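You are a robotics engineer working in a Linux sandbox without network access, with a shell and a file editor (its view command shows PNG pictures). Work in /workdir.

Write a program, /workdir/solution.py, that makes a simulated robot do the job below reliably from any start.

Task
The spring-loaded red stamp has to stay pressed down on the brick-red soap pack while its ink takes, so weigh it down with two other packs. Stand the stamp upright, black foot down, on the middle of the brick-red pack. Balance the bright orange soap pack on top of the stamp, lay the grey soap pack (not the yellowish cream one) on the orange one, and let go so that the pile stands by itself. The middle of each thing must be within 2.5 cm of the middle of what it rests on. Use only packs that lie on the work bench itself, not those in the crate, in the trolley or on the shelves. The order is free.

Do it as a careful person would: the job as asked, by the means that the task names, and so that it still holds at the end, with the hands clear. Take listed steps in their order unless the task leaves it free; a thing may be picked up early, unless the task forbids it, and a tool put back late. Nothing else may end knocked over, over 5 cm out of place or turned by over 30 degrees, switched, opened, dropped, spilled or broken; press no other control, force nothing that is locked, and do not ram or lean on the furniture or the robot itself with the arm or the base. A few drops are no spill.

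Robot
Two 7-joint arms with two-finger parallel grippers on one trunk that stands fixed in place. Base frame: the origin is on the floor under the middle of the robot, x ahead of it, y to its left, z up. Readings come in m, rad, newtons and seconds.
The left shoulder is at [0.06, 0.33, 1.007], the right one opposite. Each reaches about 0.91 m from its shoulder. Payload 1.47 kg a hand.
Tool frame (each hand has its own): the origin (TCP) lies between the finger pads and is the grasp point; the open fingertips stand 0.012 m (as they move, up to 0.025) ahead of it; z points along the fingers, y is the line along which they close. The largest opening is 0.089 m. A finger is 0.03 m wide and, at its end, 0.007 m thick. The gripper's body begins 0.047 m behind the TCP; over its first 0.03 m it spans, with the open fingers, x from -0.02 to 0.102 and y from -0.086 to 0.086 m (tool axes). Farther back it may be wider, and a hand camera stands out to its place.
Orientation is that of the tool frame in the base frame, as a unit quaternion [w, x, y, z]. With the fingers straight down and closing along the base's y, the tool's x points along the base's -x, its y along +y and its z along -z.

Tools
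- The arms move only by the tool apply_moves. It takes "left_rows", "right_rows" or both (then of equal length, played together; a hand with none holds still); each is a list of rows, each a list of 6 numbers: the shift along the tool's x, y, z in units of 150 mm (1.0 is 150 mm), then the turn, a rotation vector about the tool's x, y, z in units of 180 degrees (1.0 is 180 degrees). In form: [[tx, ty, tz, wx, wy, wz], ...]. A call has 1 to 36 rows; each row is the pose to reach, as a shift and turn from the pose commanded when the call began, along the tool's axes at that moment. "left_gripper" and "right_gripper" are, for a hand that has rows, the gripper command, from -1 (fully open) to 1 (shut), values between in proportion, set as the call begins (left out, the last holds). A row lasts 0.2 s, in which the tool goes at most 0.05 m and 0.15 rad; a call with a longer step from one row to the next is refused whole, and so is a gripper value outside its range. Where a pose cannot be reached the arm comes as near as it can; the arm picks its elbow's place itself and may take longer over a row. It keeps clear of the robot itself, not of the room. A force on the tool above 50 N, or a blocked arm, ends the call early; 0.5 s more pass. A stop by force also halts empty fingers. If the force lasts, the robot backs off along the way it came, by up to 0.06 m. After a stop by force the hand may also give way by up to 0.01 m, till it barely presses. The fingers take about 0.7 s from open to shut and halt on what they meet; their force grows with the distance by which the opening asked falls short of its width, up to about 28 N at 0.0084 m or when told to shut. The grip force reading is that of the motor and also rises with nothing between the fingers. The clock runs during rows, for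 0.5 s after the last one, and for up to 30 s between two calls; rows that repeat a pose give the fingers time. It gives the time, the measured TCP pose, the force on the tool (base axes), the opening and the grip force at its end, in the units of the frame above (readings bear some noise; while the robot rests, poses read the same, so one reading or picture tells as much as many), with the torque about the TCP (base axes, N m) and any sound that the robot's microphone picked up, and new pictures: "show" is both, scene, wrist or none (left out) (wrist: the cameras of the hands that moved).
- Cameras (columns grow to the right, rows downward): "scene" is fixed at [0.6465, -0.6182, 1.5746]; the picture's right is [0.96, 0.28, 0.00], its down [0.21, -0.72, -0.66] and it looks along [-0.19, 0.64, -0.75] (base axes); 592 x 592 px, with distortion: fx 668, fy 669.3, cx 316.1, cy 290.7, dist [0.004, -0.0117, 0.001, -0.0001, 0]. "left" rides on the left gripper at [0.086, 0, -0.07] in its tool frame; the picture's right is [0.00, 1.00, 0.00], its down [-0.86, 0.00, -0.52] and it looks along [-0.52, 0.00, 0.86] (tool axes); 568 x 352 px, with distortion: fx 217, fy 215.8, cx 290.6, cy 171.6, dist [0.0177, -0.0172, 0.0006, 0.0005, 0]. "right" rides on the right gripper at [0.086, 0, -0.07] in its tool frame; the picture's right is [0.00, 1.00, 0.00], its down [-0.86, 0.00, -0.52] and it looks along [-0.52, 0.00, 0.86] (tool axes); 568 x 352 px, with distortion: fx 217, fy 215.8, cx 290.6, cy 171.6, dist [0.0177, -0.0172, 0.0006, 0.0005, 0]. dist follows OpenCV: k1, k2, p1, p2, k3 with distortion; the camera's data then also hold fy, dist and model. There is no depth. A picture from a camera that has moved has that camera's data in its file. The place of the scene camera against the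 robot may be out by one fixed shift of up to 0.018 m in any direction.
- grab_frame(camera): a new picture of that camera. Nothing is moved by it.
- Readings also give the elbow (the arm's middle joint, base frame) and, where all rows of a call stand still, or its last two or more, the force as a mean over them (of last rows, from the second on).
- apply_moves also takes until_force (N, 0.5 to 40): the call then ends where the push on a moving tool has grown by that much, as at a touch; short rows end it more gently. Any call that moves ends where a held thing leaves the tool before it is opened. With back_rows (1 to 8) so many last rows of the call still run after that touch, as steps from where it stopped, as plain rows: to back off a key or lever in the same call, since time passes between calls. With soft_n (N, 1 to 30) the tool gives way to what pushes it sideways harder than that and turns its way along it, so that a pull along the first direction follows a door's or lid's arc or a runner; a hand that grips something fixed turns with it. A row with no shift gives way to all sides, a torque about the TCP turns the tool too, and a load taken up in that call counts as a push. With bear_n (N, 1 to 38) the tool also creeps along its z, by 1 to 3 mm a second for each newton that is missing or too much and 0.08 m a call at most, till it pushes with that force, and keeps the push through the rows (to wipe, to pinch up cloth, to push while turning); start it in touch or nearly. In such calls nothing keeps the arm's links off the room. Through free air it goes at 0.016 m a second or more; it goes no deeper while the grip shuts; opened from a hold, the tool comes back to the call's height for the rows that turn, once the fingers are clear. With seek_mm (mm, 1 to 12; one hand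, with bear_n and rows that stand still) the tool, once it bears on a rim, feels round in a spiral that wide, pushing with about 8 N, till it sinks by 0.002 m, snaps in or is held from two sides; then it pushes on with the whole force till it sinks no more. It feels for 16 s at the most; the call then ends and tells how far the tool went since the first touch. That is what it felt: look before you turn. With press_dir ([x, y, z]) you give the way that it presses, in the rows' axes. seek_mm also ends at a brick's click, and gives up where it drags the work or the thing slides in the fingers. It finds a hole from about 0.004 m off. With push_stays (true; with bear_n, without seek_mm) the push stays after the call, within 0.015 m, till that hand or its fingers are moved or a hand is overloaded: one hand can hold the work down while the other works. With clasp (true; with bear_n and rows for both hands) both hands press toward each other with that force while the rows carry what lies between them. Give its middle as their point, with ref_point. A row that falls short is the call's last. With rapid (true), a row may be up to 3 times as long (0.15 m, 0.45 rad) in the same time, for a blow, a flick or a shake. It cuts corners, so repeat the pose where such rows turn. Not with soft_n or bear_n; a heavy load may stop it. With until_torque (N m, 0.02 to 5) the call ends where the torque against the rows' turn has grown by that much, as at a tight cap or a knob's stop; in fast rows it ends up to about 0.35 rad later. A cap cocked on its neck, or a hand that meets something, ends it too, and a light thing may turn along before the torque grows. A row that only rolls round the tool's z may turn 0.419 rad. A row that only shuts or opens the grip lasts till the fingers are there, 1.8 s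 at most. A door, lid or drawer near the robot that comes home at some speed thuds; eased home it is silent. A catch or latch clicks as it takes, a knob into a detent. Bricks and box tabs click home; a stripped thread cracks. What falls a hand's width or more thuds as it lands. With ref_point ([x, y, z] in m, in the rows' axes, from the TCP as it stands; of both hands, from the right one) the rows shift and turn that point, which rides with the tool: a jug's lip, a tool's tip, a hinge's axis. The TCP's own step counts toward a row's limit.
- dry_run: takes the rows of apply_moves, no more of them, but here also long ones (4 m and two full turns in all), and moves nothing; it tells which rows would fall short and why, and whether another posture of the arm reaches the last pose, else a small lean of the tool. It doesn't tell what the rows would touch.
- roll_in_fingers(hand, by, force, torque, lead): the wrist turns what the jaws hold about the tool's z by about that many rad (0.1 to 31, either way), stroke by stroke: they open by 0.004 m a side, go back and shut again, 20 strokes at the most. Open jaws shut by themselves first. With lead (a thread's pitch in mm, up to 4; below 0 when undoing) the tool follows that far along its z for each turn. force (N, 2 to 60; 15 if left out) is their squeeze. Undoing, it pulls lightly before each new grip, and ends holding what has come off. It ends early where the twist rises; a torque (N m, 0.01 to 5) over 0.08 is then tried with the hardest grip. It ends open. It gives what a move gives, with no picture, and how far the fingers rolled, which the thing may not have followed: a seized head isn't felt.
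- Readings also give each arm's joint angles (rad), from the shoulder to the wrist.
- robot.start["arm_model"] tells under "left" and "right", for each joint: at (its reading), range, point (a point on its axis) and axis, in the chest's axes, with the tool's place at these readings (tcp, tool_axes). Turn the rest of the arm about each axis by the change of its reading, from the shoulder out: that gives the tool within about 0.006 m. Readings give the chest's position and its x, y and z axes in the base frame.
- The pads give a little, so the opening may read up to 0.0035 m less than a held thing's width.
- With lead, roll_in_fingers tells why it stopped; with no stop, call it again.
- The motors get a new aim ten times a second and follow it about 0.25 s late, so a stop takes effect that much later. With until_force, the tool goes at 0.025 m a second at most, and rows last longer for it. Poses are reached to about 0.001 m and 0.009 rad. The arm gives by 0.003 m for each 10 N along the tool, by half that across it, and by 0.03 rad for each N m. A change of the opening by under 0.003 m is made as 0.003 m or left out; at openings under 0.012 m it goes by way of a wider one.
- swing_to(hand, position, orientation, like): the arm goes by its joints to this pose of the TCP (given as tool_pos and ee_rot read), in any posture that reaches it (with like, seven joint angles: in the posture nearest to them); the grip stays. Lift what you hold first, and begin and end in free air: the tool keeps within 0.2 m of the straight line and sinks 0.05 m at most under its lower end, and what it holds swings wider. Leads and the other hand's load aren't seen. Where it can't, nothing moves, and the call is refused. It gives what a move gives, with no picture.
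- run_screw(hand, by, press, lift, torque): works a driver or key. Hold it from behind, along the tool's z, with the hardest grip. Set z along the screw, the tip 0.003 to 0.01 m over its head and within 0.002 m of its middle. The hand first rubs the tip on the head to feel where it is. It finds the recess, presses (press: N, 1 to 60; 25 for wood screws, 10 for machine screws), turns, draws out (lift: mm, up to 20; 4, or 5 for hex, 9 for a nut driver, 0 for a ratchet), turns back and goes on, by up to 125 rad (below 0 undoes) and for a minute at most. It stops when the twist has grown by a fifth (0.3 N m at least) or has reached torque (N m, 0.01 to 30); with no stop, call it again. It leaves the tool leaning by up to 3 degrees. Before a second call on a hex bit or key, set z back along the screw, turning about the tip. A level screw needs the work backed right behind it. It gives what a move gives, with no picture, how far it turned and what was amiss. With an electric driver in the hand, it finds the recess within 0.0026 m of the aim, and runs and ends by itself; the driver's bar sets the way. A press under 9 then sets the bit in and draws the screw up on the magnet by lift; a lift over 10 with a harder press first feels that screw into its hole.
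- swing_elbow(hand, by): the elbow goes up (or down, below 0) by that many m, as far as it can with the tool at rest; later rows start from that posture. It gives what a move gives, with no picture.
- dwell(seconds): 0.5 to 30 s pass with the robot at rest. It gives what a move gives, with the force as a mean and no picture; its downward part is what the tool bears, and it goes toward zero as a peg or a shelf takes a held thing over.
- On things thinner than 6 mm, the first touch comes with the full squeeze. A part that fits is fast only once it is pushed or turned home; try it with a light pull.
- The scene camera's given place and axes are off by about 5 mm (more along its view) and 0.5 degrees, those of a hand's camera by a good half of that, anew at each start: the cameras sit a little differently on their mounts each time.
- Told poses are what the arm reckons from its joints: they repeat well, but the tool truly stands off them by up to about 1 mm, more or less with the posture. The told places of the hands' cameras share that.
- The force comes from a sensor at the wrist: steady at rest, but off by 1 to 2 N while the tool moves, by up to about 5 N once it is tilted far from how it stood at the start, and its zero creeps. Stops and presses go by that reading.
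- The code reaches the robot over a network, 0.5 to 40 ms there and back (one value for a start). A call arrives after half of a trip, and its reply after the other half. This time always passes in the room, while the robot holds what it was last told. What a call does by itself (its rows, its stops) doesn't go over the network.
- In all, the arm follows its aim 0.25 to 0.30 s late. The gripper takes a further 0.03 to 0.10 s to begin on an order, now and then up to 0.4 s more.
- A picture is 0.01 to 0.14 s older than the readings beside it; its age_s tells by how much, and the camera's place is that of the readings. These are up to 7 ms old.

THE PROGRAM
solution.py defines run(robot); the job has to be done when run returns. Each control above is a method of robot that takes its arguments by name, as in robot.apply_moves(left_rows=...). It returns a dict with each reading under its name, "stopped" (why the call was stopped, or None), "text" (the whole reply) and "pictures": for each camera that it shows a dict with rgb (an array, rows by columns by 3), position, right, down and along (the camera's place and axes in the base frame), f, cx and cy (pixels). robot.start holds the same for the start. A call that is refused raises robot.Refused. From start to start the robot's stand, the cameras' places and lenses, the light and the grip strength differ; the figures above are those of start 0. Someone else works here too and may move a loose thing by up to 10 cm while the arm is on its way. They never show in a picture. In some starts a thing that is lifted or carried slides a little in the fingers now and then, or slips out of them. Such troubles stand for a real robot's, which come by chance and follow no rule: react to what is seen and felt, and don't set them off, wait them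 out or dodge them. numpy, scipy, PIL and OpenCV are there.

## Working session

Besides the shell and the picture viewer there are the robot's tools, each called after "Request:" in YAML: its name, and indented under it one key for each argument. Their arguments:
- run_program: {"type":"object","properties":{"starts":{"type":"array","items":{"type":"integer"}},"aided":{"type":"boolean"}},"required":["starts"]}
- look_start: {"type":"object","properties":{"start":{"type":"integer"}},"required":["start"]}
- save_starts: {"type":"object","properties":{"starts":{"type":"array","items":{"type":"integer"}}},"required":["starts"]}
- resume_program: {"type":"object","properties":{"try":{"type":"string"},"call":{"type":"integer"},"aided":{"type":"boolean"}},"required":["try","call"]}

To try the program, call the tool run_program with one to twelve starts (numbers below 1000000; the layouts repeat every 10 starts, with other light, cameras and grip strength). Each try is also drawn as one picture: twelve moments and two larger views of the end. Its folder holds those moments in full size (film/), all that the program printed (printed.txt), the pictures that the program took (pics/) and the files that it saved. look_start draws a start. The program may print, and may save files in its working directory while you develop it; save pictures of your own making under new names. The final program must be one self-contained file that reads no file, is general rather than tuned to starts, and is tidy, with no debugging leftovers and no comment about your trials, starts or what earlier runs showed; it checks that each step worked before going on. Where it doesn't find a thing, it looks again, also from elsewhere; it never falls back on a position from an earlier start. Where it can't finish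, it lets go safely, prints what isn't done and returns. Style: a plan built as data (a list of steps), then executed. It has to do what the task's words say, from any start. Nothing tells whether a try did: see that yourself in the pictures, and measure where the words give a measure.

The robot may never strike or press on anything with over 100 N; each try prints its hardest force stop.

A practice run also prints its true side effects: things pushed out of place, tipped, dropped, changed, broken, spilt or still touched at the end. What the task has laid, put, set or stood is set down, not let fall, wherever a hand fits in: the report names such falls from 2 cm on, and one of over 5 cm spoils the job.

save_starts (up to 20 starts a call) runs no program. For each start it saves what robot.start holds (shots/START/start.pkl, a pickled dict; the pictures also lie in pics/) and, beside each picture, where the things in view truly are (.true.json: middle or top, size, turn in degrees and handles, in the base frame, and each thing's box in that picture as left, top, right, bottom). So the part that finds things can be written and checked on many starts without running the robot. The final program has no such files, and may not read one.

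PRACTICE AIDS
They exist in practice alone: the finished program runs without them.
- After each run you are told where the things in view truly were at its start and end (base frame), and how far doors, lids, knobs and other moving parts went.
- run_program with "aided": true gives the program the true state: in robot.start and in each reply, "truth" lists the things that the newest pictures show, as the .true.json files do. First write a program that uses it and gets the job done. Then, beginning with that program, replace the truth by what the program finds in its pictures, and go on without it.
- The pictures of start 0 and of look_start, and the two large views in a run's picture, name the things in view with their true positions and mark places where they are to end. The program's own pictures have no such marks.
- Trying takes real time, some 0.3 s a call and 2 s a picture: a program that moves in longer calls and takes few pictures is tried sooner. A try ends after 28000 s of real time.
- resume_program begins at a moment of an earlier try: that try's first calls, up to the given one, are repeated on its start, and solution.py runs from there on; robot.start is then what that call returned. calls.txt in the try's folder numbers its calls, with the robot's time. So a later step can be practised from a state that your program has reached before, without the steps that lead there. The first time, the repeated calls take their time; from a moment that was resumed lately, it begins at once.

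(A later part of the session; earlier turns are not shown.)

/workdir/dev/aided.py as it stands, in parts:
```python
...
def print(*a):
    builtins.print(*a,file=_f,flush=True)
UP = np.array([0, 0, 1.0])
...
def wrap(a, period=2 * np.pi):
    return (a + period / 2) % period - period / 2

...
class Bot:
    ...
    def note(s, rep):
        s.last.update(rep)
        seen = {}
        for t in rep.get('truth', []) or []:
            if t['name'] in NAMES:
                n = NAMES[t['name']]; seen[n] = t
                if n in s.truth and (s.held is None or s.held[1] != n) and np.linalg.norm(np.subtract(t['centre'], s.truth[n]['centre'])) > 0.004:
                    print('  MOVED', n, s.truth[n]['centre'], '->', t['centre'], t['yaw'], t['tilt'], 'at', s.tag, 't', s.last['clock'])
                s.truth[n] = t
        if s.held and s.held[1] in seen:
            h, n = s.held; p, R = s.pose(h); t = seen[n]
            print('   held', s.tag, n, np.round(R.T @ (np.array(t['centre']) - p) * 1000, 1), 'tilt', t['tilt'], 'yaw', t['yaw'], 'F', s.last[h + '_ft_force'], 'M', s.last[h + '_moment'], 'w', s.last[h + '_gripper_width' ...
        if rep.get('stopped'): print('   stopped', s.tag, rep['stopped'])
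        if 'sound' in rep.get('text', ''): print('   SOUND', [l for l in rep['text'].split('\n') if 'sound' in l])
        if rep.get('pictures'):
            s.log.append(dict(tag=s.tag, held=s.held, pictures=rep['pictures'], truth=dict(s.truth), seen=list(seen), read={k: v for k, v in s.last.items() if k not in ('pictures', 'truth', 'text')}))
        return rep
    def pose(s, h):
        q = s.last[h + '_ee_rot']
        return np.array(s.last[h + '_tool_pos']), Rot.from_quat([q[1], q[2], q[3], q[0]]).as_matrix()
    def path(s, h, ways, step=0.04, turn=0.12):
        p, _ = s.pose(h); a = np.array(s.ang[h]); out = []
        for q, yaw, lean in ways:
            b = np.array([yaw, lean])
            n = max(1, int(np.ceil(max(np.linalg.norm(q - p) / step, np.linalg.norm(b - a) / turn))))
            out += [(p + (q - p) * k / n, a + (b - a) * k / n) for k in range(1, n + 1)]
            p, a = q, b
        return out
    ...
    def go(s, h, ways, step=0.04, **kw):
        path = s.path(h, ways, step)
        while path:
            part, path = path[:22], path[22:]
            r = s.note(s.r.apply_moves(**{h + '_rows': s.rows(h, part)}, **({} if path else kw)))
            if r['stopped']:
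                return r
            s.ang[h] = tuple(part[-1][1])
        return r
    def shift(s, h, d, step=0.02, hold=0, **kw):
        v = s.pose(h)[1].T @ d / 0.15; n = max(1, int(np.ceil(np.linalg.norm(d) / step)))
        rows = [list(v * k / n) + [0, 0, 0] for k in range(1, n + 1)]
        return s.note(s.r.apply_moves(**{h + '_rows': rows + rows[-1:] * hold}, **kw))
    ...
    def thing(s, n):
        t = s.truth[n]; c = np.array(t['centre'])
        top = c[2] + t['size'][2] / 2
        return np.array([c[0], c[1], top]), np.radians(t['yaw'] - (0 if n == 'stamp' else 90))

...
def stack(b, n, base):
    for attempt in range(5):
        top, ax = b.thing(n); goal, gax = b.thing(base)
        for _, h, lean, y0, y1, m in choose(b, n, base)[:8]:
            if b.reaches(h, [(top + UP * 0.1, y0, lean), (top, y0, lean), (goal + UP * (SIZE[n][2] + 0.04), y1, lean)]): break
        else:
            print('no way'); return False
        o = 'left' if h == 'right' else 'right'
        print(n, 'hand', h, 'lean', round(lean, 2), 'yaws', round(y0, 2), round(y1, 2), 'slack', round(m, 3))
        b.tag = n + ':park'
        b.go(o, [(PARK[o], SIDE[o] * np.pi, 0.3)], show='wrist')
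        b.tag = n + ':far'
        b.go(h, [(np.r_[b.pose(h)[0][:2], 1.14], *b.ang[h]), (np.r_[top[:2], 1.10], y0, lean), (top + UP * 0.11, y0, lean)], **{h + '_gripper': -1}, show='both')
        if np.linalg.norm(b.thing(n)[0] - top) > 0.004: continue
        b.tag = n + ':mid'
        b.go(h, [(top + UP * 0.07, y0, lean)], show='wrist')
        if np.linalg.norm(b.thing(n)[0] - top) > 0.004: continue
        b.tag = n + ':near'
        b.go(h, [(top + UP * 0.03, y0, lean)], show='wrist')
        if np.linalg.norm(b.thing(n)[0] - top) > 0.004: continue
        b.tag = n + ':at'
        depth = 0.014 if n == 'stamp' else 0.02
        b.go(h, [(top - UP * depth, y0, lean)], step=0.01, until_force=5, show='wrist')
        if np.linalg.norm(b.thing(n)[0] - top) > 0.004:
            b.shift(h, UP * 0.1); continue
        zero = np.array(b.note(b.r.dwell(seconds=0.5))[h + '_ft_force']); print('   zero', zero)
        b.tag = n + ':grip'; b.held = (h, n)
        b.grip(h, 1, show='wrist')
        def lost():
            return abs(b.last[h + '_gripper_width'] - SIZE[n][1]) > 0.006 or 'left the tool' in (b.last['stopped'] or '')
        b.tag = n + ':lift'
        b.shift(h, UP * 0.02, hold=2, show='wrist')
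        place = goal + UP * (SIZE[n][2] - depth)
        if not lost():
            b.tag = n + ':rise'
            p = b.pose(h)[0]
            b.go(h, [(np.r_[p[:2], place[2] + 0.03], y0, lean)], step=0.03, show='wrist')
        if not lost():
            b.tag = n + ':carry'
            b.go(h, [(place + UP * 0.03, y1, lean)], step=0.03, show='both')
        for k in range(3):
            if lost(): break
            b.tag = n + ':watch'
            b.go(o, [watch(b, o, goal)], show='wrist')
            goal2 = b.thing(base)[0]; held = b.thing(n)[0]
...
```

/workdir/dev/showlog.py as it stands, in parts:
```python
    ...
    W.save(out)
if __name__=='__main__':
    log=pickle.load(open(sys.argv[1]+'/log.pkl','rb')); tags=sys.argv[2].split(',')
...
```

View /workdir/my/m.png

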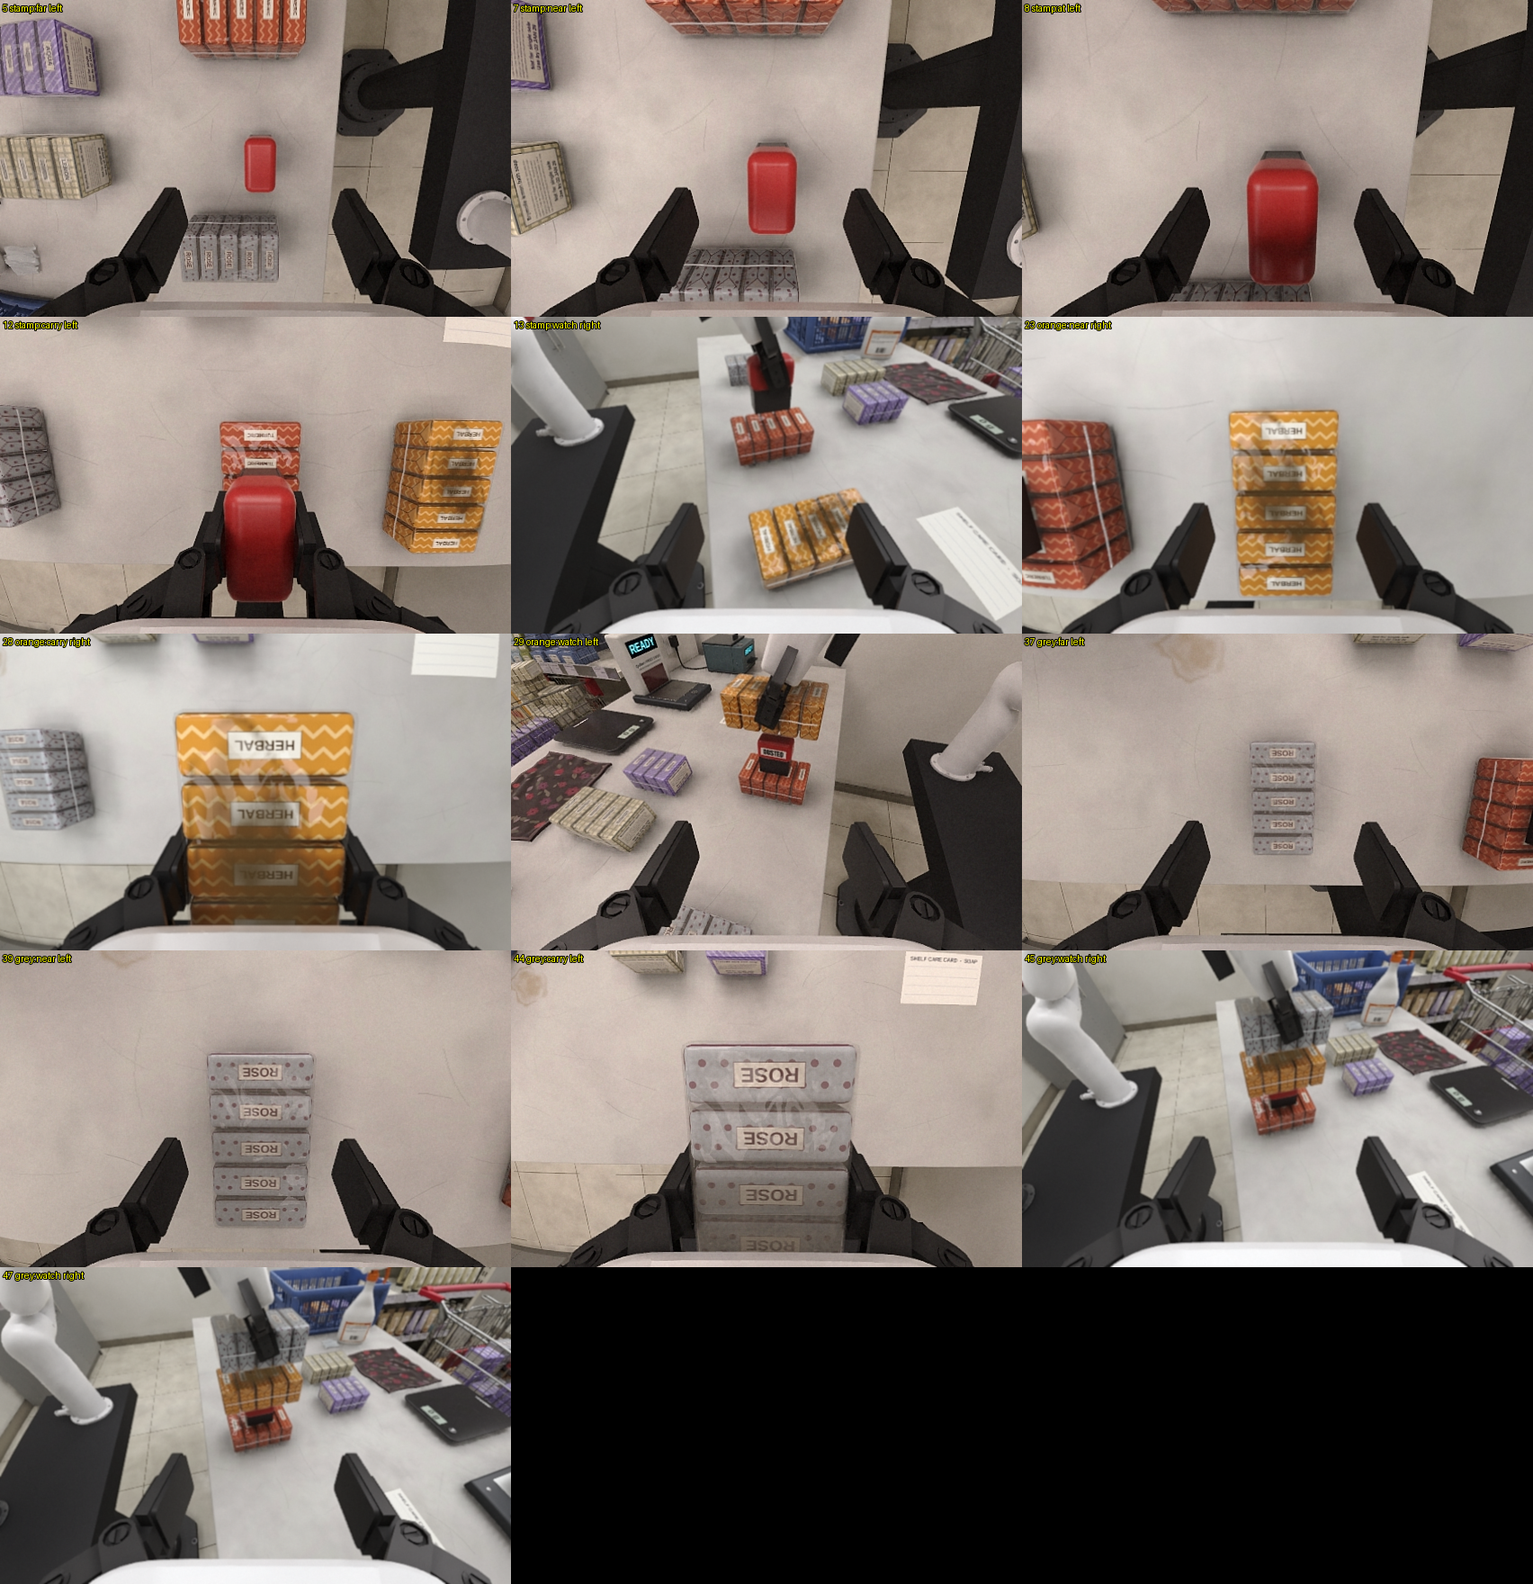

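```bash
cd /workdir; python3 - <<'EOF'
s=open('dev/aided.py').read()
s=s.replace("""        p, _ = s.pose(h); a = np.array(s.ang[h]); out = []
""","""        p, R = s.pose(h); out = []
        yaw = np.arctan2(-R[0, 1], R[1, 1]); yaw = s.ang[h][0] + wrap(yaw - s.ang[h][0])
        a = np.array([yaw, np.arctan2(-(R[0, 2] * np.cos(yaw) + R[1, 2] * np.sin(yaw)), -R[2, 2])])
""")
s=s.replace("""            out += [(p + (q - p) * k / n, a + (b - a) * k / n) for k in range(1, n + 1)]
""","""            u = np.arange(1, n + 1) / n
            if s.held:
                n = int(n * 1.6) + 1; u = (1 - np.cos(np.pi * np.arange(1, n + 1) / n)) / 2
            out += [(p + (q - p) * k, a + (b - a) * k) for k in u]
""")
s=s.replace("step=0.03, show","step=0.016, show").replace("b.shift(h, UP * 0.02, hold=2, show='wrist')","b.shift(h, UP * 0.02, step=0.005, hold=2, show='wrist')")
s=s.replace("0.014 if n == 'stamp' else 0.02","0.016 if n == 'stamp' else 0.025")
s=s.replace("part, path = path[:22], path[22:]","part, path = path[:(36 if s.held else 22)], path[(36 if s.held else 22):]")
s=s.replace("for attempt in range(5):","for attempt in range(9):")
s=s.replace("b.tag = n + ':park'\n","b.tag = n + ':park'\n        if np.linalg.norm((top - b.thing('brick')[0])[:2]) < 0.13 and n != 'stamp': print('LOST: too close'); return False\n")
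s=s.replace("                return r\n","                s.ang[h] = tuple(part[len(part) // 2][1]); return r\n")
open('dev/aided.py','w').write(s)
EOF
cp dev/aided.py solution.py
```

```text
(no output)
```

Request:
run_program:
  starts: [10,1,3,4,8,5]
  aided: true

```text
start 10: the program ran to its end; ended at 169 s after 96 calls; force stops 0; side effects: none; picture: runs/005_start10/film.png
truly, at the start (base frame, m): self-inking stamp middle [0.6, 0.07, 0.894], turned 90.0 degrees; turmeric soap pack middle [0.62, -0.1, 0.878], turned 90.0 degrees; sticky herbal soap pack middle [0.62, -0.3, 0.878], turned 90.0 degrees; dusty rose soap pack middle [0.64, 0.2, 0.879], turned 90.0 degrees; stamp's sprung foot middle [0.6, 0.07, 0.869], slid to -0.0 (shut 0.0, open 0.012)
truly, at the end (base frame, m): self-inking stamp middle [0.621, -0.1, 0.938], turned 0.0 degrees; turmeric soap pack middle [0.62, -0.1, 0.878], turned 90.0 degrees; sticky herbal soap pack middle [0.621, -0.1, 0.998], turned 90.0 degrees; dusty rose soap pack middle [0.621, -0.099, 1.055], turned 90.0 degrees; stamp's sprung foot middle [0.621, -0.1, 0.925], slid to 0.012 (shut 0.0, open 0.012); shelf care card middle [0.82, -0.37, 0.85], turned -90.0 degrees
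truly, parts that move: stamp's sprung foot slides from 0 (shut) to 12 (open) mm: -0 at the start, -0 to 12 on the way, 12 at the end

start 1: the program ran to its end; ended at 59 s after 31 calls; force stops 0; side effects: deck turmeric was pushed out of place; picture: runs/005_start1/film.png
truly, at the start (base frame, m): self-inking stamp middle [0.55, 0.17, 0.894], turned 90.0 degrees; turmeric soap pack middle [0.57, 0.0, 0.878], turned 90.0 degrees; sticky herbal soap pack middle [0.57, -0.2, 0.878], turned 90.0 degrees; dusty rose soap pack middle [0.59, 0.3, 0.879], turned 90.0 degrees; stamp's sprung foot middle [0.55, 0.17, 0.869], slid to -0.0 (shut 0.0, open 0.012)
truly, at the end (base frame, m): self-inking stamp middle [0.574, -0.162, 0.894], turned 180.0 degrees; turmeric soap pack middle [0.573, -0.222, 0.878], turned 90.0 degrees; sticky herbal soap pack middle [0.569, -0.3, 0.878], turned 90.0 degrees; dusty rose soap pack middle [0.59, 0.3, 0.879], turned 90.0 degrees; stamp's sprung foot middle [0.574, -0.162, 0.869], slid to -0.0 (shut 0.0, open 0.012); shelf care card middle [0.77, -0.27, 0.85], turned -90.0 degrees
truly, parts that move: stamp's sprung foot slides from 0 (shut) to 12 (open) mm: -0 at the start, -0 to -0 on the way, -0 at the end; scan key slides from 0 (shut) to 2 (open) mm: -0 at the start, -0 to -0 on the way, -0 at the end

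start 3: the program ran to its end; ended at 154 s after 83 calls; force stops 0; side effects: none; picture: runs/005_start3/film.png
truly, at the start (base frame, m): self-inking stamp middle [0.6, 0.07, 0.894], turned 90.0 degrees; turmeric soap pack middle [0.62, -0.1, 0.878], turned 90.0 degrees; sticky herbal soap pack middle [0.62, -0.3, 0.878], turned 90.0 degrees; dusty rose soap pack middle [0.64, 0.2, 0.879], turned 90.0 degrees; stamp's sprung foot middle [0.6, 0.07, 0.869], slid to -0.0 (shut 0.0, open 0.012)
truly, at the end (base frame, m): self-inking stamp middle [0.62, -0.1, 0.938], turned 0.0 degrees; turmeric soap pack middle [0.62, -0.1, 0.878], turned 90.0 degrees; sticky herbal soap pack middle [0.621, -0.1, 0.998], turned 89.0 degrees; dusty rose soap pack middle [0.62, -0.101, 1.055], turned 90.0 degrees; stamp's sprung foot middle [0.62, -0.1, 0.925], slid to 0.012 (shut 0.0, open 0.012); shelf care card middle [0.82, -0.37, 0.85], turned -90.0 degrees
truly, parts that move: stamp's sprung foot slides from 0 (shut) to 12 (open) mm: -0 at the start, -0 to 12 on the way, 12 at the end

start 4: the program ran to its end; ended at 201 s after 118 calls; force stops 0; side effects: none; picture: runs/005_start4/film.png
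truly, at the start (base frame, m): self-inking stamp middle [0.55, 0.17, 0.894], turned 90.0 degrees; turmeric soap pack middle [0.57, 0.0, 0.878], turned 90.0 degrees; sticky herbal soap pack middle [0.57, -0.2, 0.878], turned 90.0 degrees; dusty rose soap pack middle [0.59, 0.3, 0.879], turned 90.0 degrees; stamp's sprung foot middle [0.55, 0.17, 0.869], slid to -0.0 (shut 0.0, open 0.012)
truly, at the end (base frame, m): self-inking stamp middle [0.581, -0.002, 0.938], turned -180.0 degrees; turmeric soap pack middle [0.57, 0.0, 0.878], turned 90.0 degrees; sticky herbal soap pack middle [0.582, -0.002, 0.998], turned 91.0 degrees; dusty rose soap pack middle [0.583, -0.003, 1.055], turned 91.0 degrees; stamp's sprung foot middle [0.581, -0.002, 0.925], slid to 0.012 (shut 0.0, open 0.012); shelf care card middle [0.77, -0.27, 0.85], turned -90.0 degrees
truly, parts that move: stamp's sprung foot slides from 0 (shut) to 12 (open) mm: -0 at the start, -0 to 12 on the way, 12 at the end

start 8: the program ran to its end; ended at 159 s after 87 calls; force stops 0; side effects: none; picture: runs/005_start8/film.png
truly, at the start (base frame, m): self-inking stamp middle [0.55, 0.12, 0.894], turned 90.0 degrees; turmeric soap pack middle [0.57, -0.05, 0.878], turned 90.0 degrees; sticky herbal soap pack middle [0.57, -0.25, 0.878], turned 90.0 degrees; dusty rose soap pack middle [0.59, 0.25, 0.879], turned 90.0 degrees; stamp's sprung foot middle [0.55, 0.12, 0.869], slid to -0.0 (shut 0.0, open 0.012)
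truly, at the end (base frame, m): self-inking stamp middle [0.575, -0.049, 0.938], turned 180.0 degrees; turmeric soap pack middle [0.57, -0.05, 0.878], turned 90.0 degrees; sticky herbal soap pack middle [0.575, -0.049, 0.998], turned 90.0 degrees; dusty rose soap pack middle [0.575, -0.049, 1.055], turned 90.0 degrees; stamp's sprung foot middle [0.575, -0.049, 0.925], slid to 0.012 (shut 0.0, open 0.012); shelf care card middle [0.77, -0.32, 0.85], turned -90.0 degrees
truly, parts that move: stamp's sprung foot slides from 0 (shut) to 12 (open) mm: -0 at the start, -0 to 12 on the way, 12 at the end

start 5: the program crashed; ended at 4 s after 2 calls; force stops 0; side effects: none; picture: runs/005_start5/film.png
truly, at the start (base frame, m): self-inking stamp middle [0.55, 0.12, 0.894], turned 90.0 degrees; turmeric soap pack middle [0.57, -0.05, 0.878], turned 90.0 degrees; sticky herbal soap pack middle [0.57, -0.25, 0.878], turned 90.0 degrees; dusty rose soap pack middle [0.59, 0.25, 0.879], turned 90.0 degrees; stamp's sprung foot middle [0.55, 0.12, 0.869], slid to -0.0 (shut 0.0, open 0.012)
truly, at the end (base frame, m): self-inking stamp middle [0.55, 0.12, 0.894], turned 90.0 degrees; turmeric soap pack middle [0.57, -0.05, 0.878], turned 90.0 degrees; sticky herbal soap pack middle [0.57, -0.25, 0.878], turned 90.0 degrees; dusty rose soap pack middle [0.59, 0.25, 0.879], turned 90.0 degrees; stamp's sprung foot middle [0.55, 0.12, 0.869], slid to -0.0 (shut 0.0, open 0.012)
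truly, parts that move: stamp's sprung foot slides from 0 (shut) to 12 (open) mm: -0 at the start, -0 to -0 on the way, -0 at the end
Traceback (most recent call last):
  File "solution.py", line 195, in run
    b.go(h, [(PARK[h], SIDE[h] * np.pi, 0.3)], show='wrist')
    ~~~~^^^^^^^^^^^^^^^^^^^^^^^^^^^^^^^^^^^^^^^^^^^^^^^^^^^^
  File "solution.py", line 70, in go
    r = s.note(s.r.apply_moves(**{h + '_rows': s.rows(h, part)}, **({} if path else kw)))
               ~~~~~~~~~~~~~~~^^^^^^^^^^^^^^^^^^^^^^^^^^^^^^^^^^^^^^^^^^^^^^^^^^^^^^^^^^
Refused: row 1 steps farther than a row can; nothing moved
```

```bash
cd /workdir; cat > dev/ev.sh <<'EOF'
for d in runs/$1*/; do [ -f $d/trace.txt ] && { echo == $d; grep -E "MOVED|LOST|lies|SOUND|dry|no way|left the tool" $d/trace.txt | grep -v "grey:down\|orange:down" | sed -e "s/'size': [^]]*],//; s/'name': //; s/; the commanded.*//" | cut -c1-170; }; done
EOF
bash dev/ev.sh 005
```

```text
== runs/005_start1/
  MOVED brick [0.57, 0.0, 0.878] -> [0.572, -0.055, 0.878] 88.0 0 at stamp:carry t 34.4
  MOVED brick [0.572, -0.056, 0.878] -> [0.573, -0.112, 0.878] 90.0 0 at stamp:adjust t 40.8
  MOVED brick [0.573, -0.112, 0.878] -> [0.573, -0.167, 0.878] 90.0 0 at stamp:adjust t 43.4
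  MOVED orange [0.57, -0.2, 0.878] -> [0.57, -0.246, 0.878] 90.0 0 at stamp:adjust t 43.4
  MOVED brick [0.573, -0.167, 0.878] -> [0.572, -0.221, 0.878] 90.0 0 at stamp:adjust t 45.9
  MOVED orange [0.57, -0.246, 0.878] -> [0.569, -0.299, 0.878] 90.0 0 at stamp:adjust t 45.9
   stopped stamp:down stopped in row 5 (left hand): the force on the tool changed by as much as was asked
LOST: too close
== runs/005_start10/
   stopped stamp:down stopped in row 5 (right hand): the force on the tool changed by as much as was asked
   stopped grey:rise stopped in row 15 (left hand): the held thing left the tool
LOST grey 0.0067
   lies {'dusty rose soap pack', 'centre': [0.634, 0.2, 0.879],  'yaw': 91.0, 'tilt': 0, 'foot_top_z': [0.85, 0.909]}
== runs/005_start3/
   stopped stamp:down stopped in row 4 (right hand): the force on the tool changed by as much as was asked
== runs/005_start4/
   stopped stamp:down stopped in row 4 (left hand): the force on the tool changed by as much as was asked
  MOVED orange [0.57, -0.2, 0.878] -> [0.618, -0.235, 0.878] 90.0 0 at orange:near t 60.3
  MOVED orange [0.618, -0.235, 0.878] -> [0.648, -0.257, 0.878] 91.0 0 at orange:park t 61.1
   stopped orange:carry stopped in row 9 (right hand): the held thing left the tool
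LOST orange 0.0252
   lies {'sticky herbal soap pack', 'centre': [0.641, -0.225, 0.878],  'yaw': 92.0, 'tilt': 0, 'foot_top_z': [0.85, 0.906]}
   stopped grey:rise stopped in row 17 (left hand): the held thing left the tool
LOST grey 0.0
   lies {'dusty rose soap pack', 'centre': [0.588, 0.257, 0.879],  'yaw': 89.0, 'tilt': 0, 'foot_top_z': [0.85, 0.909]}
== runs/005_start5/
== runs/005_start8/
   stopped stamp:down stopped in row 3 (left hand): the force on the tool changed by as much as was asked
  MOVED orange [0.57, -0.25, 0.878] -> [0.539, -0.308, 0.878] 89.0 0 at orange:near t 59.8
  MOVED orange [0.539, -0.308, 0.878] -> [0.533, -0.319, 0.878] 89.0 0 at orange:park t 60.6
```

```bash
cd /workdir; sed -n 1,14p runs/005_start1/trace.txt | cut -c1-165; echo; sed -n 3,9p runs/005_start4/trace.txt | cut -c1-165; grep -E "stamp:open" runs/005_start4/trace.txt; echo; for r in 005_start10 005_start3 005_start4 005_start8 004_start9 004_start2 004_start4 004_start6 004_start7; do echo $r; grep -E "held .*(:lift|:rise|:carry|:watch)" runs/$r/trace.txt | awk '{printf "%s ", $2; for(i=4;i<=10;i++) if($i!="yaw") printf "%s ", $i; else break; printf "| "}' | sed 's/tilt/t/g; s/stamp:/s:/g; s/orange:/o:/g; s/grey:/g:/g'; echo; done; python3 - <<'EOF'
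import pickle
l=pickle.load(open('runs/005_start5/log.pkl','rb'))
print(l[0]['read']['left_joint angles'], l[0]['read']['left_tool_pos'])
EOF
```

```text
stamp hand left lean 0.35 yaws 1.57 3.14 slack 0.132
   zero [ 0.2  0.3 -0.1]
   held stamp:grip stamp [-5.9  0.1 14.4] tilt 0 yaw 90.0 F [0.0, 0.2, -0.1] M [-0.03, -0.01, -0.01] w 0.036 20.4 z 0.9096
   held stamp:lift stamp [-6.1  0.6 14.4] tilt 0 yaw 90.0 F [0.1, 0.1, -1.0] M [-0.04, -0.01, -0.02] w 0.036 20.6 z 0.9296
   held stamp:rise stamp [-19.3   0.1  50.5] tilt 0 yaw 90.0 F [0.0, 0.1, -1.0] M [-0.05, -0.02, -0.02] w 0.036 21.1 z 0.996
  MOVED brick [0.57, 0.0, 0.878] -> [0.572, -0.055, 0.878] 88.0 0 at stamp:carry t 34.4
   held stamp:carry stamp [-19.8  -0.   50.9] tilt 1 yaw 180.0 F [-0.3, 1.9, -0.6] M [0.04, 0.03, -0.09] w 0.036 21.3 z 0.9966
   held stamp:watch stamp [-20.3   0.2  50.6] tilt 0 yaw 180.0 F [0.3, 1.0, -0.5] M [0.01, 0.02, -0.06] w 0.036 20.5 z 0.9965
  MOVED brick [0.572, -0.056, 0.878] -> [0.573, -0.112, 0.878] 90.0 0 at stamp:adjust t 40.8
   held stamp:adjust stamp [-19.9   0.3  50.3] tilt 0 yaw 180.0 F [0.2, 0.5, -0.7] M [-0.07, 0.02, -0.04] w 0.036 20.3 z 0.9961
   held stamp:watch stamp [-20.4  -0.2  50.2] tilt 1 yaw 180.0 F [0.1, 0.5, -0.8] M [-0.07, -0.02, -0.04] w 0.036 20.6 z 0.9971
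  MOVED brick [0.573, -0.112, 0.878] -> [0.573, -0.167, 0.878] 90.0 0 at stamp:adjust t 43.4
  MOVED orange [0.57, -0.2, 0.878] -> [0.57, -0.246, 0.878] 90.0 0 at stamp:adjust t 43.4
   held stamp:adjust stamp [-20.1  -0.1  50.4] tilt 1 yaw 180.0 F [0.0, 1.1, -1.0] M [-0.03, 0.01, -0.03] w 0.036 20.8 z 0.9962

   held stamp:grip stamp [-5.5  0.1 15.3] tilt 0 yaw 90.0 F [0.0, -0.2, 0.3] M [0.03, 0.0, 0.01] w 0.036 27.9 z 0.9103
   held stamp:lift stamp [-8.8  0.4 23.2] tilt 10 yaw 90.0 F [-0.1, -0.1, -0.5] M [0.01, -0.02, 0.0] w 0.036 27.7 z 0.9298
   held stamp:rise stamp [-8.9  0.5 23.4] tilt 10 yaw 90.0 F [0.1, -0.1, -0.6] M [0.01, 0.01, 0.0] w 0.036 28.7 z 0.996
   held stamp:carry stamp [-10.9   0.6  26.8] tilt 13 yaw 180.0 F [-0.3, -0.2, -0.5] M [0.03, -0.04, 0.01] w 0.036 27.4 z 0.9959
   held stamp:watch stamp [-10.9   0.5  26.8] tilt 13 yaw 180.0 F [-0.1, -0.1, -0.5] M [0.03, -0.02, 0.0] w 0.036 27.5 z 0.9959
   held stamp:down stamp [-10.5   0.3  26.5] tilt 13 yaw 180.0 F [0.3, 0.0, 4.3] M [0.05, 0.07, -0.01] w 0.036 27.7 z 0.9795
   held stamp:down stamp [-10.9   0.1  26.1] tilt 13 yaw 180.0 F [-0.5, 0.0, 4.3] M [0.07, 0.09, 0.0] w 0.036 28.4 z 0.9783
   held stamp:open stamp [ 0.1  1.2 31. ] tilt 0 yaw -179.0 F [-0.1, -0.4, 0.1] M [0.06, -0.01, 0.02] w 0.0888 0.0 z 0.979

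005_start10
s:lift [-5. 0.4 14.3] t 0 | s:rise [-5.1 0.1 14.2] t 1 | s:carry [-5. 0.4 15. ] t 0 | s:watch [-4.9 -0.3 14.9] t 0 | o:lift [-0.9 0.2 2.3] t 0 | o:rise [-1. 0.5 2.6] t 0 | o:carry [-0.7 0.3 2.4] t 1 | o:watch [-0.6 -0. 2.2] t 1 | g:lift [-11.9 0. 23.4] t 0 | g:rise [-9.440e+01 -1.000e-01 1.515e+02] t 0 | g:lift [-2.3 0.3 5. ] t 0 | g:rise [-5.3 -0.5 9.9] t 2 | g:carry [-5.2 0.1 9.9] t 2 | g:watch [-5.9 0.2 10.2] t 2 | 
005_start3
s:lift [-5.7 0.4 15.1] t 0 | s:rise [-6.2 0.4 15. ] t 0 | s:carry [-6.9 0.5 18. ] t 2 | s:watch [-6.6 -0.3 17.2] t 2 | o:lift [-1. -0.1 2.7] t 0 | o:rise [-1. -0.1 2.5] t 0 | o:carry [-0.8 -0.1 2.2] t 0 | o:watch [-0.9 -0.2 2. ] t 0 | g:lift [-2.7 -0.7 5.6] t 0 | g:rise [-5. -0.5 8.7] t 1 | g:carry [-4.6 -0.9 8.5] t 1 | g:watch [-4.6 -0.7 8.6] t 1 | g:watch [-4.8 -0.8 8.3] t 1 | 
005_start4
s:lift [-8.8 0.4 23.2] t 10 | s:rise [-8.9 0.5 23.4] t 10 | s:carry [-10.9 0.6 26.8] t 13 | s:watch [-10.9 0.5 26.8] t 13 | o:lift [-0.8 -0.4 2.4] t 0 | o:rise [-0.2 0.2 2.2] t 0 | o:carry [-51.8 19.1 157.3] t 0 | o:lift [-0. 0.4 1.5] t 0 | o:rise [0. 0.1 1.4] t 0 | o:carry [-1. -0.2 3.9] t 0 | o:watch [-1. 0.5 4. ] t 0 | g:lift [-1.9 0.7 3.7] t 0 | g:rise [-71.5 43.7 188.9] t 0 | g:lift [-1.2 0.5 3.3] t 0 | g:rise [-1.3 -0.1 3.8] t 0 | g:carry [-0.7 0.3 2.9] t 1 | g:watch [-0.6 0.3 3.1] t 1 | 
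005_start8
s:lift [-5.3 0.8 14.1] t 0 | s:rise [-6.5 0.3 17.9] t 4 | s:carry [-8.2 -0. 20.4] t 6 | s:watch [-8.2 -0.3 20.2] t 6 | o:lift [-0.6 -0.4 3.4] t 0 | o:rise [-1.3 -0.6 3.2] t 1 | o:carry [-1.2 -0.3 2.5] t 0 | o:watch [-1.3 -0.6 2.5] t 0 | g:lift [-1.1 -0.2 3.9] t 0 | g:rise [-2.3 0.2 3.8] t 1 | g:carry [-4. -0.3 8.4] t 0 | g:watch [-3.8 -0.8 8.1] t 0 | 
004_start9
s:lift [-5.5 -0.7 16.8] t 0 | s:rise [-5.6 -1.1 16.6] t 0 | s:carry [-6.8 -1. 16. ] t 0 | s:watch [-7. -0.9 16. ] t 0 | o:lift [-3.7 1.9 7.2] t 0 | o:rise [-4.4 0.5 7.8] t 1 | o:carry [-3.7 0.3 6.7] t 0 | o:watch [-3.7 0.2 6.1] t 0 | g:lift [-4.7 0.3 7.6] t 0 | g:rise [-4.6 -0.5 7.8] t 1 | g:carry [-4.5 0.1 7.5] t 0 | g:watch [-7.3 -0.1 13. ] t 2 | 
004_start2
s:lift [-5.9 -0.3 16.5] t 0 | s:rise [-5.6 -0.1 16.3] t 0 | s:carry [-6.5 -0.2 16.6] t 0 | s:watch [-6.4 0. 16.4] t 0 | o:lift [-1.6 0.8 6.9] t 0 | o:rise [-1.5 1.3 7.1] t 1 | o:carry [-1.9 0.6 7.4] t 0 | o:watch [-1.4 0.8 7.1] t 0 | g:lift [-3.4 0.5 8.9] t 0 | g:rise [-2.8 -0.2 9.3] t 1 | g:carry [-2.7 -0. 8.6] t 0 | g:watch [-2.6 -0. 8.9] t 0 | g:watch [-3.4 0.4 8.9] t 0 | 
004_start4
s:lift [-5.6 0. 17.1] t 0 | s:rise [-6.2 0.7 17. ] t 0 | s:carry [-6.8 0. 17.4] t 0 | s:watch [-6.1 -0. 17. ] t 0 | o:lift [-2.3 0.5 8.7] t 0 | o:rise [-51.4 -7. 143.1] t 0 | o:lift [-2.2 0.7 8.3] t 0 | o:rise [-4.4 0.4 13.4] t 1 | o:carry [-4.3 0.7 14.2] t 1 | o:watch [-5.1 0.2 14.4] t 1 | g:lift [-3.8 0.1 9. ] t 0 | g:rise [-4. 0.7 8.9] t 1 | g:carry [-3.8 -0. 8.4] t 0 | g:watch [-3.8 0.4 8.5] t 0 | 
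004_start6
s:lift [-5.5 -0.5 16.4] t 0 | s:rise [-5. -0.3 15.9] t 0 | s:carry [-5.1 0.6 16.6] t 0 | s:watch [-5.7 -0.2 16.3] t 0 | o:lift [-2.3 -0.4 7.7] t 0 | o:rise [-2.8 0.2 7.5] t 0 | o:carry [-2.6 0.2 8.6] t 1 | o:watch [-2.4 -0.2 8.8] t 0 | g:lift [-4.6 -0.5 8.2] t 0 | g:rise [-5. 0.1 9. ] t 0 | g:carry [-4.6 0.2 8.5] t 0 | g:watch [-4.5 -0.6 9.2] t 0 | g:watch [-5.2 -0.6 8.7] t 0 | 
004_start7
s:lift [-7.1 -0.7 16.7] t 0 | s:rise [-7.2 -0.2 16.7] t 1 | s:carry [-7.1 -0.4 17.5] t 0 | s:watch [-7.1 0. 17.5] t 0 | o:lift [-2.4 -0.2 7.1] t 1 | o:rise [-2.8 -0.8 7.4] t 1 | o:carry [-3.2 -0.5 7.1] t 0 | o:watch [-2.7 -0.6 6.7] t 0 | g:lift [-3.5 -0.5 8.7] t 0 | g:rise [-3. -0. 8.5] t 1 | g:carry [-2.9 -0.6 8.8] t 1 | g:watch [-2.9 -0.7 8.9] t 1 | g:watch [-2.9 -0.4 9.4] t 1 | 
[-0.641, -0.26, -0.079, 1.934, -0.021, 1.468, 2.428] [0.3573, 0.5981, 1.0986]
```

```bash
cd /workdir; cat > dev/exp_shape.py <<'EOF'
import numpy as np, pickle
from scipy.spatial.transform import Rotation as Rot
SH={'left':np.array([0.06,0.33,1.007]),'right':np.array([0.06,-0.33,1.007])}
def wrap(a, period=2*np.pi): return (a+period/2)%period-period/2
def axes(h,l,r=0): return Rot.from_euler('ZYX',[h,-l,np.pi+r]).as_matrix()
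class B:
    def __init__(s,r): s.r=r; s.last=dict(r.start); s.log=[]
    def pose(s,h):
        q=s.last[h+'_ee_rot']; return np.array(s.last[h+'_tool_pos']),Rot.from_quat([*q[1:],q[0]]).as_matrix()
    def ang(s,h,p,R):
        a=Rot.from_matrix(R).as_euler('ZYX'); az=np.arctan2(*(p-SH[h])[1::-1])
        return np.array([az+wrap(a[0]-az),-a[1],wrap(a[2]-np.pi)])
    def go(s,h,q,R1,**kw):
        q=np.array(q); p,R=s.pose(h); a=s.ang(h,p,R); b=s.ang(h,q,R1)
        n=max(1,int(np.ceil(max(np.linalg.norm(q-p)/0.04,np.linalg.norm(b-a)/0.12))))
        path=[(p+(q-p)*k/n,axes(*(a+(b-a)*k/n))) for k in range(1,n+1)]
        while path:
            part,path=path[:22],path[22:]; p0,R0=s.pose(h)
            s.last.update(s.r.apply_moves(**{h+'_rows':[list(np.r_[R0.T@(x-p0)/0.15,Rot.from_matrix(R0.T@X).as_rotvec()/np.pi]) for x,X in part]},**kw))
        print(h,s.last[h+'_tool_pos'],q,s.last[h+'_joint angles'],s.last['stopped'])
    def snap(s,c,tag):
        p=s.r.grab_frame(camera=c)['pictures'][c]; s.log.append((tag,p,{h:s.pose(h) for h in SH},dict(s.last,pictures=None)))
def run(robot):
    b=B(robot)
    b.go('right',[0.42,-0.3,1.15],axes(0,0.3))
    b.go('left',[0.5,0.1,1.1],axes(0,0))
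    b.go('right',[0.5,-0.17,1.1],axes(np.pi/2,1.45)); b.snap('right','side')
    b.go('left',[0.5,0.1,1.1],axes(np.pi/2,0)); b.snap('right','back')
    b.go('left',[0.5,0.1,1.1],axes(np.pi/2,0),left_gripper=0.2); b.go('left',[0.5,0.1,1.1],axes(np.pi/2,0)); b.snap('right','back36')
    b.go('left',[0.5,0.1,1.1],axes(np.pi/2,0),left_gripper=1); b.go('left',[0.5,0.1,1.1],axes(np.pi/2,0)); b.snap('right','back0')
    b.go('right',[0.42,-0.3,1.15],axes(0,0.3))
    b.go('left',[0.42,0.17,1.1],axes(0,0),left_gripper=-1)
    b.go('left',[0.42,0.17,0.9],axes(0,0.0)); b.snap('left','stamp wide')
    b.go('left',[0.42,0.17,1.1],axes(0,0))
    pickle.dump(b.log,open('log.pkl','wb'))
EOF
cp dev/exp_shape.py solution.py
```

```text
(no output)
```

Request:
run_program:
  starts: [7]

```text
start 7: the program ran to its end; ended at 35 s after 19 calls; force stops 0; side effects: none; picture: runs/006_start7/film.png
truly, at the start (base frame, m): self-inking stamp middle [0.55, 0.17, 0.894], turned 90.0 degrees; turmeric soap pack middle [0.57, 0.0, 0.878], turned 90.0 degrees; sticky herbal soap pack middle [0.57, -0.2, 0.878], turned 90.0 degrees; dusty rose soap pack middle [0.59, 0.3, 0.879], turned 90.0 degrees; stamp's sprung foot middle [0.55, 0.17, 0.869], slid to -0.0 (shut 0.0, open 0.012)
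truly, at the end (base frame, m): self-inking stamp middle [0.55, 0.17, 0.894], turned 90.0 degrees; turmeric soap pack middle [0.57, 0.0, 0.878], turned 90.0 degrees; sticky herbal soap pack middle [0.57, -0.2, 0.878], turned 90.0 degrees; dusty rose soap pack middle [0.59, 0.3, 0.879], turned 90.0 degrees; stamp's sprung foot middle [0.55, 0.17, 0.869], slid to -0.0 (shut 0.0, open 0.012)
truly, parts that move: stamp's sprung foot slides from 0 (shut) to 12 (open) mm: -0 at the start, -0 to -0 on the way, -0 at the end
right [0.4196, -0.3009, 1.1496] [ 0.42 -0.3   1.15] [0.052, -0.609, 0.028, 2.154, -0.003, 1.3, 0.077] None
left [0.5002, 0.1, 1.1001] [0.5 0.1 1.1] [0.794, 0.079, -0.332, 1.569, 0.026, 1.501, 0.461] None
right [0.5015, -0.1707, 1.1] [ 0.5  -0.17  1.1 ] [1.59, -1.082, -1.374, 2.239, 0.478, 0.86, -1.672] None
left [0.5003, 0.0999, 1.1001] [0.5 0.1 1.1] [0.806, 0.075, -0.342, 1.574, 0.023, 1.496, 2.037] None
left [0.5003, 0.1002, 1.0992] [0.5 0.1 1.1] [0.806, 0.075, -0.342, 1.578, 0.023, 1.494, 2.035] None
left [0.4999, 0.0992, 1.1002] [0.5 0.1 1.1] [0.808, 0.077, -0.34, 1.574, 0.023, 1.496, 2.037] None
left [0.4991, 0.1005, 1.1002] [0.5 0.1 1.1] [0.805, 0.072, -0.342, 1.58, 0.03, 1.494, 2.032] None
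left [0.5001, 0.1, 1.1004] [0.5 0.1 1.1] [0.806, 0.077, -0.34, 1.574, 0.023, 1.496, 2.035] None
right [0.4203, -0.3003, 1.1501] [ 0.42 -0.3   1.15] [0.037, -0.611, 0.044, 2.155, 0.0, 1.295, 0.073] None
left [0.4205, 0.1699, 1.0991] [0.42 0.17 1.1 ] [0.878, -0.307, -0.384, 1.951, -0.112, 1.473, 0.52] None
left [0.4196, 0.1713, 0.9008] [0.42 0.17 0.9 ] [0.826, -0.182, -0.403, 2.423, -0.087, 0.887, 0.483] None
left [0.4202, 0.169, 1.0995] [0.42 0.17 1.1 ] [0.852, -0.302, -0.356, 1.948, -0.11, 1.477, 0.52] None
```

```bash
cd /workdir; cat > dev/rect.py <<'EOF'
import pickle, numpy as np, cv2, sys
sys.path.insert(0,'dev')
def proj(p,X):
    A=np.array([p['right'],p['down'],p['along']]); c=(X-p['position'])@A.T
    x=c[...,0]/c[...,2]; y=c[...,1]/c[...,2]; k1,k2,p1,p2,k3=p['dist']; r=x*x+y*y; g=1+k1*r+k2*r*r
    return np.stack([p['f']*(x*g+2*p1*x*y+p2*(r+2*x*x))+p['cx'],p['fy']*(y*g+p1*(r+2*y*y)+2*p2*x*y)+p['cy']],-1)
def rect(p,o,u,v,ur,vr,s=2000,grid=0.02):
    U,V=np.meshgrid(np.arange(ur[0],ur[1],1/s),np.arange(vr[0],vr[1],1/s))
    m=proj(p,o+U[...,None]*u+V[...,None]*v).astype(np.float32)
    im=cv2.remap(p['rgb'],m[...,0],m[...,1],cv2.INTER_CUBIC)
    im=(255*(im/255.)**0.6).astype(np.uint8); g=im.copy()
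    for a in np.arange(np.ceil(ur[0]/grid)*grid,ur[1],grid):
        x=int((a-ur[0])*s); cv2.line(g,(x,0),(x,im.shape[0]),(0,200,0),1); cv2.putText(im,'%d'%round(a*1000),(x-8,10),0,0.33,(0,0,255))
    for a in np.arange(np.ceil(vr[0]/grid)*grid,vr[1],grid):
        y=int((a-vr[0])*s); cv2.line(g,(0,y),(im.shape[1],y),(0,200,0),1); cv2.putText(im,'%d'%round(a*1000),(0,y+3),0,0.33,(0,0,255))
    return cv2.addWeighted(im,0.7,g,0.3,0)
if __name__=='__main__':
    log=pickle.load(open('runs/006_start7/log.pkl','rb')); ims=[]
    for tag,p,poses,r in log[:3]:
        o,R=poses['left']; print(tag,r['left_gripper_width'])
        ims.append(rect(p,o,R[:,0] if tag=='side' else R[:,1],R[:,2],(-0.12,0.13),(-0.3,0.04)))
    cv2.imwrite('my/m.png',np.hstack(ims)[...,::-1])
    l=pickle.load(open('runs/004_start7/log.pkl','rb'))
    e=[e for e in l if e['tag']=='orange:watch'][0]; p=e['pictures']['left']
    a=rect(p,np.array(e['truth']['stamp']['centre'])*[1,1,0]+[0,0.018,0.906],np.array([1,0,0.]),np.array([0,0,-1.]),(-0.06,0.06),(-0.1,0.02),4000,0.01)
    p=log[4][1]
    b=rect(p,np.array([0.55-0.018,0.17,0.85]),np.array([0,1,0.]),np.array([0,0,-1.]),(-0.06,0.06),(-0.1,0.02),4000,0.01)
    cv2.imwrite('my/m2.png',np.hstack([a,b])[...,::-1])
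EOF
python3 dev/rect.py
```

```text
side 0.0888
back 0.0888
back36 0.0355
```

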